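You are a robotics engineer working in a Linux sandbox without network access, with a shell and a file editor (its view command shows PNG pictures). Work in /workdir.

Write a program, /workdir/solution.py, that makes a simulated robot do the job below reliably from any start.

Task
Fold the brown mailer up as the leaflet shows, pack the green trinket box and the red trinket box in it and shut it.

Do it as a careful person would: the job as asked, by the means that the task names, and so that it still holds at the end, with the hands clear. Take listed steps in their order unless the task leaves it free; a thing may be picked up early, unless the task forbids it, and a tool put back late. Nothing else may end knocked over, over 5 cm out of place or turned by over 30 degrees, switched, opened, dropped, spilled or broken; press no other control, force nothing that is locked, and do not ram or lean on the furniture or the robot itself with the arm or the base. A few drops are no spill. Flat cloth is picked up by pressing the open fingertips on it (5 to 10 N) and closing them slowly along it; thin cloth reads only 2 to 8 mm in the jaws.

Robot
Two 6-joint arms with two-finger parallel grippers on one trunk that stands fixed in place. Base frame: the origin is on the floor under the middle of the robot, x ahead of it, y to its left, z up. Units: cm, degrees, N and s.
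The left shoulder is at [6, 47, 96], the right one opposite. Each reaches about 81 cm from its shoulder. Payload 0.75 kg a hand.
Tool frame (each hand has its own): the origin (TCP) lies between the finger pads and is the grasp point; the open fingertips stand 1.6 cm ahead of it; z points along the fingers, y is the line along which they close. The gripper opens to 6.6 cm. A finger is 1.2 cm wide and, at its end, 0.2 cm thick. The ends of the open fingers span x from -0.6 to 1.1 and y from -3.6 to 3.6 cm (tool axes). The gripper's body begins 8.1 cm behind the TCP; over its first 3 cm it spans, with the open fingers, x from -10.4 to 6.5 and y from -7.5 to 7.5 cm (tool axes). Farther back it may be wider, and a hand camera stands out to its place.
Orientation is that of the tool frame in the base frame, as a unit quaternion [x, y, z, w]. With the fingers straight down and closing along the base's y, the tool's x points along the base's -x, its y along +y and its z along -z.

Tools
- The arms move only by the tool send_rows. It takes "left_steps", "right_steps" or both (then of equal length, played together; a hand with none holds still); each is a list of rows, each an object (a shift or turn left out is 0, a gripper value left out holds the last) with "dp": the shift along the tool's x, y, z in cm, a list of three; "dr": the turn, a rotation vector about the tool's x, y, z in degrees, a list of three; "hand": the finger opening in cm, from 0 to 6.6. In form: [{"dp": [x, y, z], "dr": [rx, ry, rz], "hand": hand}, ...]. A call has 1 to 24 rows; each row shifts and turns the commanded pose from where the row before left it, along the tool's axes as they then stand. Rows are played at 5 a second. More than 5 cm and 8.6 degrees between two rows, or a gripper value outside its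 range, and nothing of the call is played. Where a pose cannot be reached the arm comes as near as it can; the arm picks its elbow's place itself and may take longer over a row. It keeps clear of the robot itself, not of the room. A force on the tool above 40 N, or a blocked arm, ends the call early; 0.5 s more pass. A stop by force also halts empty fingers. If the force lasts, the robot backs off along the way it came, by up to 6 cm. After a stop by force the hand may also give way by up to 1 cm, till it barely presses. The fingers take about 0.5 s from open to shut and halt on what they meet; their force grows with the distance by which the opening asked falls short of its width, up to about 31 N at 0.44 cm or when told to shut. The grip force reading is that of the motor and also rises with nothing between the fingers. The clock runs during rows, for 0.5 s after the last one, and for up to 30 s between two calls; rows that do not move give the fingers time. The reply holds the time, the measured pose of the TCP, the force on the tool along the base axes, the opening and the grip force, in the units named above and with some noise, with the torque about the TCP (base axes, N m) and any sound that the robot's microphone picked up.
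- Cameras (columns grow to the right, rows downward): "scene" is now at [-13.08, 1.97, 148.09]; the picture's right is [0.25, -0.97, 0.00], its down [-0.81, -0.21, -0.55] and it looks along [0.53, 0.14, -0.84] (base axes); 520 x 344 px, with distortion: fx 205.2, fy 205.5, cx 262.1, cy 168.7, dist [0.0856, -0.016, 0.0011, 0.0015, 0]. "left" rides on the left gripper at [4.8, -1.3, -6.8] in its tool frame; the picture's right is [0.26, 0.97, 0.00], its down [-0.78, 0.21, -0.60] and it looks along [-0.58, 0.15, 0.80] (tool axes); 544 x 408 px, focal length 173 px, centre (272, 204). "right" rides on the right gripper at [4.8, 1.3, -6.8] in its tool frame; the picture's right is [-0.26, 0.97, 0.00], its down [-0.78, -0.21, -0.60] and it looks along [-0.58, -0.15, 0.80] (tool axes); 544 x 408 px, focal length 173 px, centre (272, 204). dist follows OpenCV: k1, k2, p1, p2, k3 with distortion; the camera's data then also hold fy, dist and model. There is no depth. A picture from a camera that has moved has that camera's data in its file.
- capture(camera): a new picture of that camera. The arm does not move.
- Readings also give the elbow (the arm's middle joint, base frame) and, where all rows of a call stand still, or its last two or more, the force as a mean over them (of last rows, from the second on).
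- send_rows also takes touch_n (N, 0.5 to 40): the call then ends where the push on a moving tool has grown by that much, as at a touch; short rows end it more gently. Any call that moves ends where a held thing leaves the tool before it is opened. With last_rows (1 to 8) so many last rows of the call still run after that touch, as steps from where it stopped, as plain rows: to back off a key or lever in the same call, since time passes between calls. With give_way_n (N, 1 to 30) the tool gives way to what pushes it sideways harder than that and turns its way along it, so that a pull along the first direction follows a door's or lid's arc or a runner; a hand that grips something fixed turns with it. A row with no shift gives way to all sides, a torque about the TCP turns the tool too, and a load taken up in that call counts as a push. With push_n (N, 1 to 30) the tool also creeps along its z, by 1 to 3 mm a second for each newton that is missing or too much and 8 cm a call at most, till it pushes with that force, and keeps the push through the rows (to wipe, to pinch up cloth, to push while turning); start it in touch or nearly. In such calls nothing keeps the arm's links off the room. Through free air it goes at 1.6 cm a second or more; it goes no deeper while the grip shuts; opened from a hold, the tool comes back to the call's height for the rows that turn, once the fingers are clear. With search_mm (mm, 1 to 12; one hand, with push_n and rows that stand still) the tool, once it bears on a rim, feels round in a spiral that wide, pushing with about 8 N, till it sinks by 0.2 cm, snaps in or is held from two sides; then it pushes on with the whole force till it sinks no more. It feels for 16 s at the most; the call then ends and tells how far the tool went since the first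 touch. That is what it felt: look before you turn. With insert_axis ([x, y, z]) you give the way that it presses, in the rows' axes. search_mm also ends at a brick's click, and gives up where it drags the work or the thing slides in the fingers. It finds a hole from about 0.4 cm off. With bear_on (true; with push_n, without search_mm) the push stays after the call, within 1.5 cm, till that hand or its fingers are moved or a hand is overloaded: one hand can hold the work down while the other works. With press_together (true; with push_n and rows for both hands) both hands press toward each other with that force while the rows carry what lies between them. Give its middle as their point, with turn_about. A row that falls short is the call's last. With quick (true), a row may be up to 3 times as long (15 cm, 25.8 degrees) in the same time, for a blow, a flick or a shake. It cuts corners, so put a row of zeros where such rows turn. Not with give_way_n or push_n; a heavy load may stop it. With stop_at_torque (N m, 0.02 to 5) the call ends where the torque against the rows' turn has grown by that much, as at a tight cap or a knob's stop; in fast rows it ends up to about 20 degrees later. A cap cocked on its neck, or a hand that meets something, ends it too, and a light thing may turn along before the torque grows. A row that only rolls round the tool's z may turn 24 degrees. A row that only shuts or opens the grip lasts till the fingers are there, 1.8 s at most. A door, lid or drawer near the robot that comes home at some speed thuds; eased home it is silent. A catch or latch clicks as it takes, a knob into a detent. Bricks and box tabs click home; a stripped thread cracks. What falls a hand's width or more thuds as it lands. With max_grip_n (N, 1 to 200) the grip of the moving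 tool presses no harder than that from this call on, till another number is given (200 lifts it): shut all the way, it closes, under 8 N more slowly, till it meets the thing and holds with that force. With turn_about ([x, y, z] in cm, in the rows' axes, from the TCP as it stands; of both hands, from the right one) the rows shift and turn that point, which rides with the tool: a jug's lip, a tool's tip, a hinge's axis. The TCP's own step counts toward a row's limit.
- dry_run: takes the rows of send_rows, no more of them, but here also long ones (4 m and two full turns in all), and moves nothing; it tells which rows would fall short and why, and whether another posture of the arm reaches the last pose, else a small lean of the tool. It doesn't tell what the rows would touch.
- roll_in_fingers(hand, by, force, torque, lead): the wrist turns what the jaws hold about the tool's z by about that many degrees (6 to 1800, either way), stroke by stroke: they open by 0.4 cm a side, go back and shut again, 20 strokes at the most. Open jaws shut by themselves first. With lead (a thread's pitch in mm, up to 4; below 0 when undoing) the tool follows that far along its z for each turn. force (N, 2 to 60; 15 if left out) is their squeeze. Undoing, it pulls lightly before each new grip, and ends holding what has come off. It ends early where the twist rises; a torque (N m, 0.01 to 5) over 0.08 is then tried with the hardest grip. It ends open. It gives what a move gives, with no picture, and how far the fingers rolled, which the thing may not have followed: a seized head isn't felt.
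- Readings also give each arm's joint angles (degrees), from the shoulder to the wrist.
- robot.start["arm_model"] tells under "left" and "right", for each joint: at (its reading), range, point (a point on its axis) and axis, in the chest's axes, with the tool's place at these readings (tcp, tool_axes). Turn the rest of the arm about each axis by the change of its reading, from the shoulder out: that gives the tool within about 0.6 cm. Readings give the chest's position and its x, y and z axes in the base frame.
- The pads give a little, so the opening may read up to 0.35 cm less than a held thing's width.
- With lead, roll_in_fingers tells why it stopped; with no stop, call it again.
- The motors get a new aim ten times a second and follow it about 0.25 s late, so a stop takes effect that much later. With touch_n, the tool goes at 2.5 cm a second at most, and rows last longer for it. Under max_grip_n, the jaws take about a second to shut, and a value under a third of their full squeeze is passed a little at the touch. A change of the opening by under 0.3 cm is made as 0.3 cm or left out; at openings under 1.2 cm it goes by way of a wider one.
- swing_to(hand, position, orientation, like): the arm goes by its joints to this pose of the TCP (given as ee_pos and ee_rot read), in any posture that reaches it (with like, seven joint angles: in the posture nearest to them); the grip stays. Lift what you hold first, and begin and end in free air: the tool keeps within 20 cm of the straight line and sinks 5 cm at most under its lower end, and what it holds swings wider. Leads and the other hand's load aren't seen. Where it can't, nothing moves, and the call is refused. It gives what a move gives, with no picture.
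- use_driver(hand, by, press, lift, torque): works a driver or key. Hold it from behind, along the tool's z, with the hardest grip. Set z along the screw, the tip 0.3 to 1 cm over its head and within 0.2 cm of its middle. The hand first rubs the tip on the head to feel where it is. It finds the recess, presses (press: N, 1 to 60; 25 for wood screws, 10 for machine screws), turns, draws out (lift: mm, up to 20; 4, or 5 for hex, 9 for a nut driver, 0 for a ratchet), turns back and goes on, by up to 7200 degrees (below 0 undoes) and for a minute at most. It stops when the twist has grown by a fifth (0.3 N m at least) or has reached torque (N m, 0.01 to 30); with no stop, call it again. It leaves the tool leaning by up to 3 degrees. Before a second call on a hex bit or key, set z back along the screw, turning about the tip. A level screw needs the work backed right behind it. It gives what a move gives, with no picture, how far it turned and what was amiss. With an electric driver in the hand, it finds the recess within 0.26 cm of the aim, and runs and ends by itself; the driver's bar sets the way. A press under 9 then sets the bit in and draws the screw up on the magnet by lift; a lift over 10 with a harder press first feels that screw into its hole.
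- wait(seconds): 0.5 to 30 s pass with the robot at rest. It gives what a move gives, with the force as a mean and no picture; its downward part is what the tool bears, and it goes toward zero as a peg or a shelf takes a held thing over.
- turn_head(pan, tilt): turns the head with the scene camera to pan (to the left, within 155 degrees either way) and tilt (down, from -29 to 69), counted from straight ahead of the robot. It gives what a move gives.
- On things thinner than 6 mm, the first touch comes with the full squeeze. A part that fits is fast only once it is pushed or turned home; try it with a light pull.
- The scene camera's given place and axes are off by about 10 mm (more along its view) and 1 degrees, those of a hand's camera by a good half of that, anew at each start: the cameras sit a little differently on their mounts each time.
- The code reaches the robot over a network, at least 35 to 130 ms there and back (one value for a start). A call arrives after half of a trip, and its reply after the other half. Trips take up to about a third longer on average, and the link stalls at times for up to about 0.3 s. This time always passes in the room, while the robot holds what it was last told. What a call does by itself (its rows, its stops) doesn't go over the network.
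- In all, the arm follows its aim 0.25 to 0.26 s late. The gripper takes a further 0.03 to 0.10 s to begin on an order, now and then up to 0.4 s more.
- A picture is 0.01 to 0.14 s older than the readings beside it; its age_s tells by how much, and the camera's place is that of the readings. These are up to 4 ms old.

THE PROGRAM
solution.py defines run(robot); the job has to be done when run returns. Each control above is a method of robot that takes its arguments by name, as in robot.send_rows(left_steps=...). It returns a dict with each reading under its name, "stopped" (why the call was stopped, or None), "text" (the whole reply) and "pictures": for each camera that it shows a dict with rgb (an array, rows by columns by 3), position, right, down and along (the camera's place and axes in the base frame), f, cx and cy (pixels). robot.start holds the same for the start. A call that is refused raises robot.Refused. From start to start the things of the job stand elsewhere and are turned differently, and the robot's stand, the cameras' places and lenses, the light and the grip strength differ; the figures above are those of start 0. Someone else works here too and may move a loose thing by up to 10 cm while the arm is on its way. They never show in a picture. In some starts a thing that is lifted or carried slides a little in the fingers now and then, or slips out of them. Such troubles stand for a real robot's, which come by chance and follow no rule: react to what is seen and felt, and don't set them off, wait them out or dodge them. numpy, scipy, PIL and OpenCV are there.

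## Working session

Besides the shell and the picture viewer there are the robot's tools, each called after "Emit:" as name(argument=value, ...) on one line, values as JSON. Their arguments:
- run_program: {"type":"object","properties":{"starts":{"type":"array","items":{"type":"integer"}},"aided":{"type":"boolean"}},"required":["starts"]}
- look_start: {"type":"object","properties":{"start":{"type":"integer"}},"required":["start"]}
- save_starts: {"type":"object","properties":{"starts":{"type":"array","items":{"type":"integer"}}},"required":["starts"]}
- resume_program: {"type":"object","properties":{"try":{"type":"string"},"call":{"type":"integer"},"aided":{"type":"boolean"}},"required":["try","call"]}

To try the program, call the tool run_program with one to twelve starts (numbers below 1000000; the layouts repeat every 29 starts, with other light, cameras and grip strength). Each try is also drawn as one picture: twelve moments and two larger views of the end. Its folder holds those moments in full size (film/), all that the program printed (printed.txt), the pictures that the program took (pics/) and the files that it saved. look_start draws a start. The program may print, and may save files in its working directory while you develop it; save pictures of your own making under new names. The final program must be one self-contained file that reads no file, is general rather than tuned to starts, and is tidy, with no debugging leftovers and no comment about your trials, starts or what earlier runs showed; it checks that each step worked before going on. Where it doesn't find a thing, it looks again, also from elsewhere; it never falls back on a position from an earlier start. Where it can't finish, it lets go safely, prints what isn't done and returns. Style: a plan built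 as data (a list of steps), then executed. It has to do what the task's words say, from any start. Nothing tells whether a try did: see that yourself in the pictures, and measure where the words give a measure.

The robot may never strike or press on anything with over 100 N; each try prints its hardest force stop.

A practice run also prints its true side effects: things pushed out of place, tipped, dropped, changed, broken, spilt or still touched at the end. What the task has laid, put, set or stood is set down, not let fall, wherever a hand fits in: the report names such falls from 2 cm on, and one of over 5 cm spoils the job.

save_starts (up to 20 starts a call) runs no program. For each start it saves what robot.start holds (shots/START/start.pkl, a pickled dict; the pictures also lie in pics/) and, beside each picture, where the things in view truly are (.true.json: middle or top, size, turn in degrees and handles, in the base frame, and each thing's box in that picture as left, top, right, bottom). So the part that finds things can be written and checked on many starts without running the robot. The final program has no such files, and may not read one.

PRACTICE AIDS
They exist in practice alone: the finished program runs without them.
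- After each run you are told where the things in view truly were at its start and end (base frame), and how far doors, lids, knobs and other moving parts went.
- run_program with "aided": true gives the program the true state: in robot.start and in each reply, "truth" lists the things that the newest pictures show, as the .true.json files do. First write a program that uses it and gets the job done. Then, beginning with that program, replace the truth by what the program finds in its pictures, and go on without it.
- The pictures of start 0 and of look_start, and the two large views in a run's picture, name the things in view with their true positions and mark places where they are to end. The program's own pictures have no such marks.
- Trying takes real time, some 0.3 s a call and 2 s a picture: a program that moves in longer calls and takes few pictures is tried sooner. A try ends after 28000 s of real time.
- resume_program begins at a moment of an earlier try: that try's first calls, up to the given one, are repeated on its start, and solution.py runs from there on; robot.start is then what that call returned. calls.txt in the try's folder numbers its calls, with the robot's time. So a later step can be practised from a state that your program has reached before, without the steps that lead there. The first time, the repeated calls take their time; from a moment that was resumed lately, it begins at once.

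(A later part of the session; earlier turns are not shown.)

```bash
cd /workdir; grep -h STOP runs/0[2-4]*/out.txt | cut -c1-220 | sed 's/[0-9]\+/N/g' | sort | uniq -c | sort -rn | head; grep -l STOP runs/0[2-4]*/out.txt | tr '\n' ' '; cat runs/045_start4/out.txt | cut -c1-150 | head -40; cat dev/e14.py dev/e15.py dev/e16.py
```

```text
      5 STOP stopped in row N (left hand): the force on the tool passed its limit at N N (the readings are from after the stop); the commanded pose is now the measured one []
      4 STOP stopped in row N (right hand): the force on the tool passed its limit at N N (the readings are from after the stop); the commanded pose is now the measured one []
      3 STOP stopped in row N (right hand): the held thing left the tool; the commanded pose is now the measured one []
      1 STOP stopped in row N (left hand): the held thing left the tool; the commanded pose is now the measured one []
runs/022_start4/out.txt runs/033_start4/out.txt runs/034_start4/out.txt runs/036_start4/out.txt runs/037_start4/out.txt runs/038_start4/out.txt runs/043_start4/out.txt runs/044_start4/out.txt plan seat left cost 0.00 gap 1.00 z [ 0.  0. -1.] x [-1. -0.  0.]
seat l763 [-7.8 -0.1 5.4] e[0 0 -2] F[2 2 16] o0.0 g23 B=89 F=89 lbe=90 li=88 lo=90 lt=93 L=-2 rfe=90 ri=90 rt=89 |37.6 4.8 -87 heard: click, click
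  => B=89 F=89 lbe=90 li=88 lo=90 lt=92 L=-2 rfe=90 ri=90 rt=89 |37.6 5.2 -88
plan pack green right cost 2.58 gap 0.27 z [ 0.17  0.55 -0.82] x [-0.24 -0.78 -0.57]
grip r775 [17.6 21.0 1.5] e[0 0 -1] F[3 -5 2] o4.3 g4 ro=90
up r777 [17.7 21.0 6.1] e[2 0 -5] F[-2 0 -3] o4.2 g16 
over r783 [-2.4 -0.1 8.8] e[2 1 0] F[0 0 -3] o4.2 g17 
down r789 [-2.7 1.3 1.5] e[-1 0 1] F[8 -4 6] o4.2 g16 
open r792 [-2.7 1.3 1.4] e[0 1 -1] F[-3 1 -2] o5.2 g0 
  => B=89 F=89 li=88 lo=90 lt=92 rfe=90 ri=90 ro=90 rt=89 |37.6 5.3 -88
{'green': ('-2.5 0.5 1.3', 180), 'red': ('10.4 22.4 1.6', 163)}
plan pack red right cost 5.65 gap -0.09 z [-0.05  0.58 -0.81] x [-0.14 -0.81 -0.57]
grip r804 [10.5 23.3 1.5] e[0 1 -1] F[-6 7 0] o4.6 g15 
up r806 [10.5 23.3 6.1] e[0 1 -5] F[-7 7 -1] o4.6 g16 
over r812 [2.5 -0.3 8.8] e[-1 0 0] F[-4 2 -2] o4.6 g16 
down r820 [2.5 1.4 1.8] e[-1 2 5] F[7 -5 9] o4.6 g16  |37.7 5.2 -87
open r823 [2.5 1.6 1.5] e[0 1 -3] F[-5 2 -2] o5.2 g0  |37.3 4.5 -84
  => B=89 F=89 li=88 lo=90 lt=92 rfe=90 ri=90 ro=90 rt=89 |37.3 4.5 -84
{'green': ('-4.5 0.9 1.3', 174), 'red': ('2.1 0.6 1.3', 169)}
def main(rig, w):
    a, b = rig.left, rig.right; P = np.array([36, 8, 88.0])
    C = frame(unit([0.15, 1, -0.02]), y=UP); eye = P + [0, 0, 9.6] - 22 * C[:, 2]; R = frame(unit([0.15, 1, 0.5]), y=UP) @ b.cam_R.T; p = eye - R @ (b.cam_p - TIP)
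    for x in rig.arms: park(rig, x)
    rig.move(b, [(p, R, 6.6)], straight=False); rig.settle(b); y0 = np.cross(UP, C[:, 2])
    for spin, o in ((0, 6.6), (0, 0), (90, 0), (180, 3.0)):
        rig.move(a, [(P, Rz(spin - 90) @ frame(-UP, y=C[:, 2] * [1, 1, 0]), o)], straight=False); rig.settle(a); rig.grip(a, o); rig.view(b, tag='h')
def main(rig, w):
    look(rig, w); w.things.pop('green', 0); w.things.pop('red', 0)
    fold_tuck(rig, w); checkpoint(rig, w.m, 'T'); shut_lid(rig, w)
def main(rig, w):
    a, b = rig.right, rig.left; e = w.m.R[:, 1]
    def tr(tag): trace(rig, a, tag, True); T = {t['name'][13:]: t for t in truth_now()}; log('      ', [T['right ' + n]['now'] for n in ('outer wall', 'wall top', 'inner wall') if 'right ' + n in T])
    withdraw(rig, b, 8 * UP + 3 * w.m.R[:, 0] * -1); stand_by(rig, w, b); p, R = a.pose(); R = w.m.R @ rot([8, 0, 0]) @ frame(-UP, y=[np.sign(R[:, 1] @ w.m.R[:, 0]), 0, 0])
    p = w.m.at('floor', 7.75, 0, 5.6); rig.move(a, [(p + 2 * UP, R, 0)]); rig.settle(a); rig.move(a, [(p, R, 0, -3 * UP)], speed=0.4); tr('touch')
    for f in (8, 14, 20, 28): rig.press(a, -f * UP); tr('press %d' % f)
    rig.view(a, tag='t'); withdraw(rig, a, 3 * UP); tr('off'); look(rig, w, a); checkpoint(rig, w.m, 'pressed')
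```

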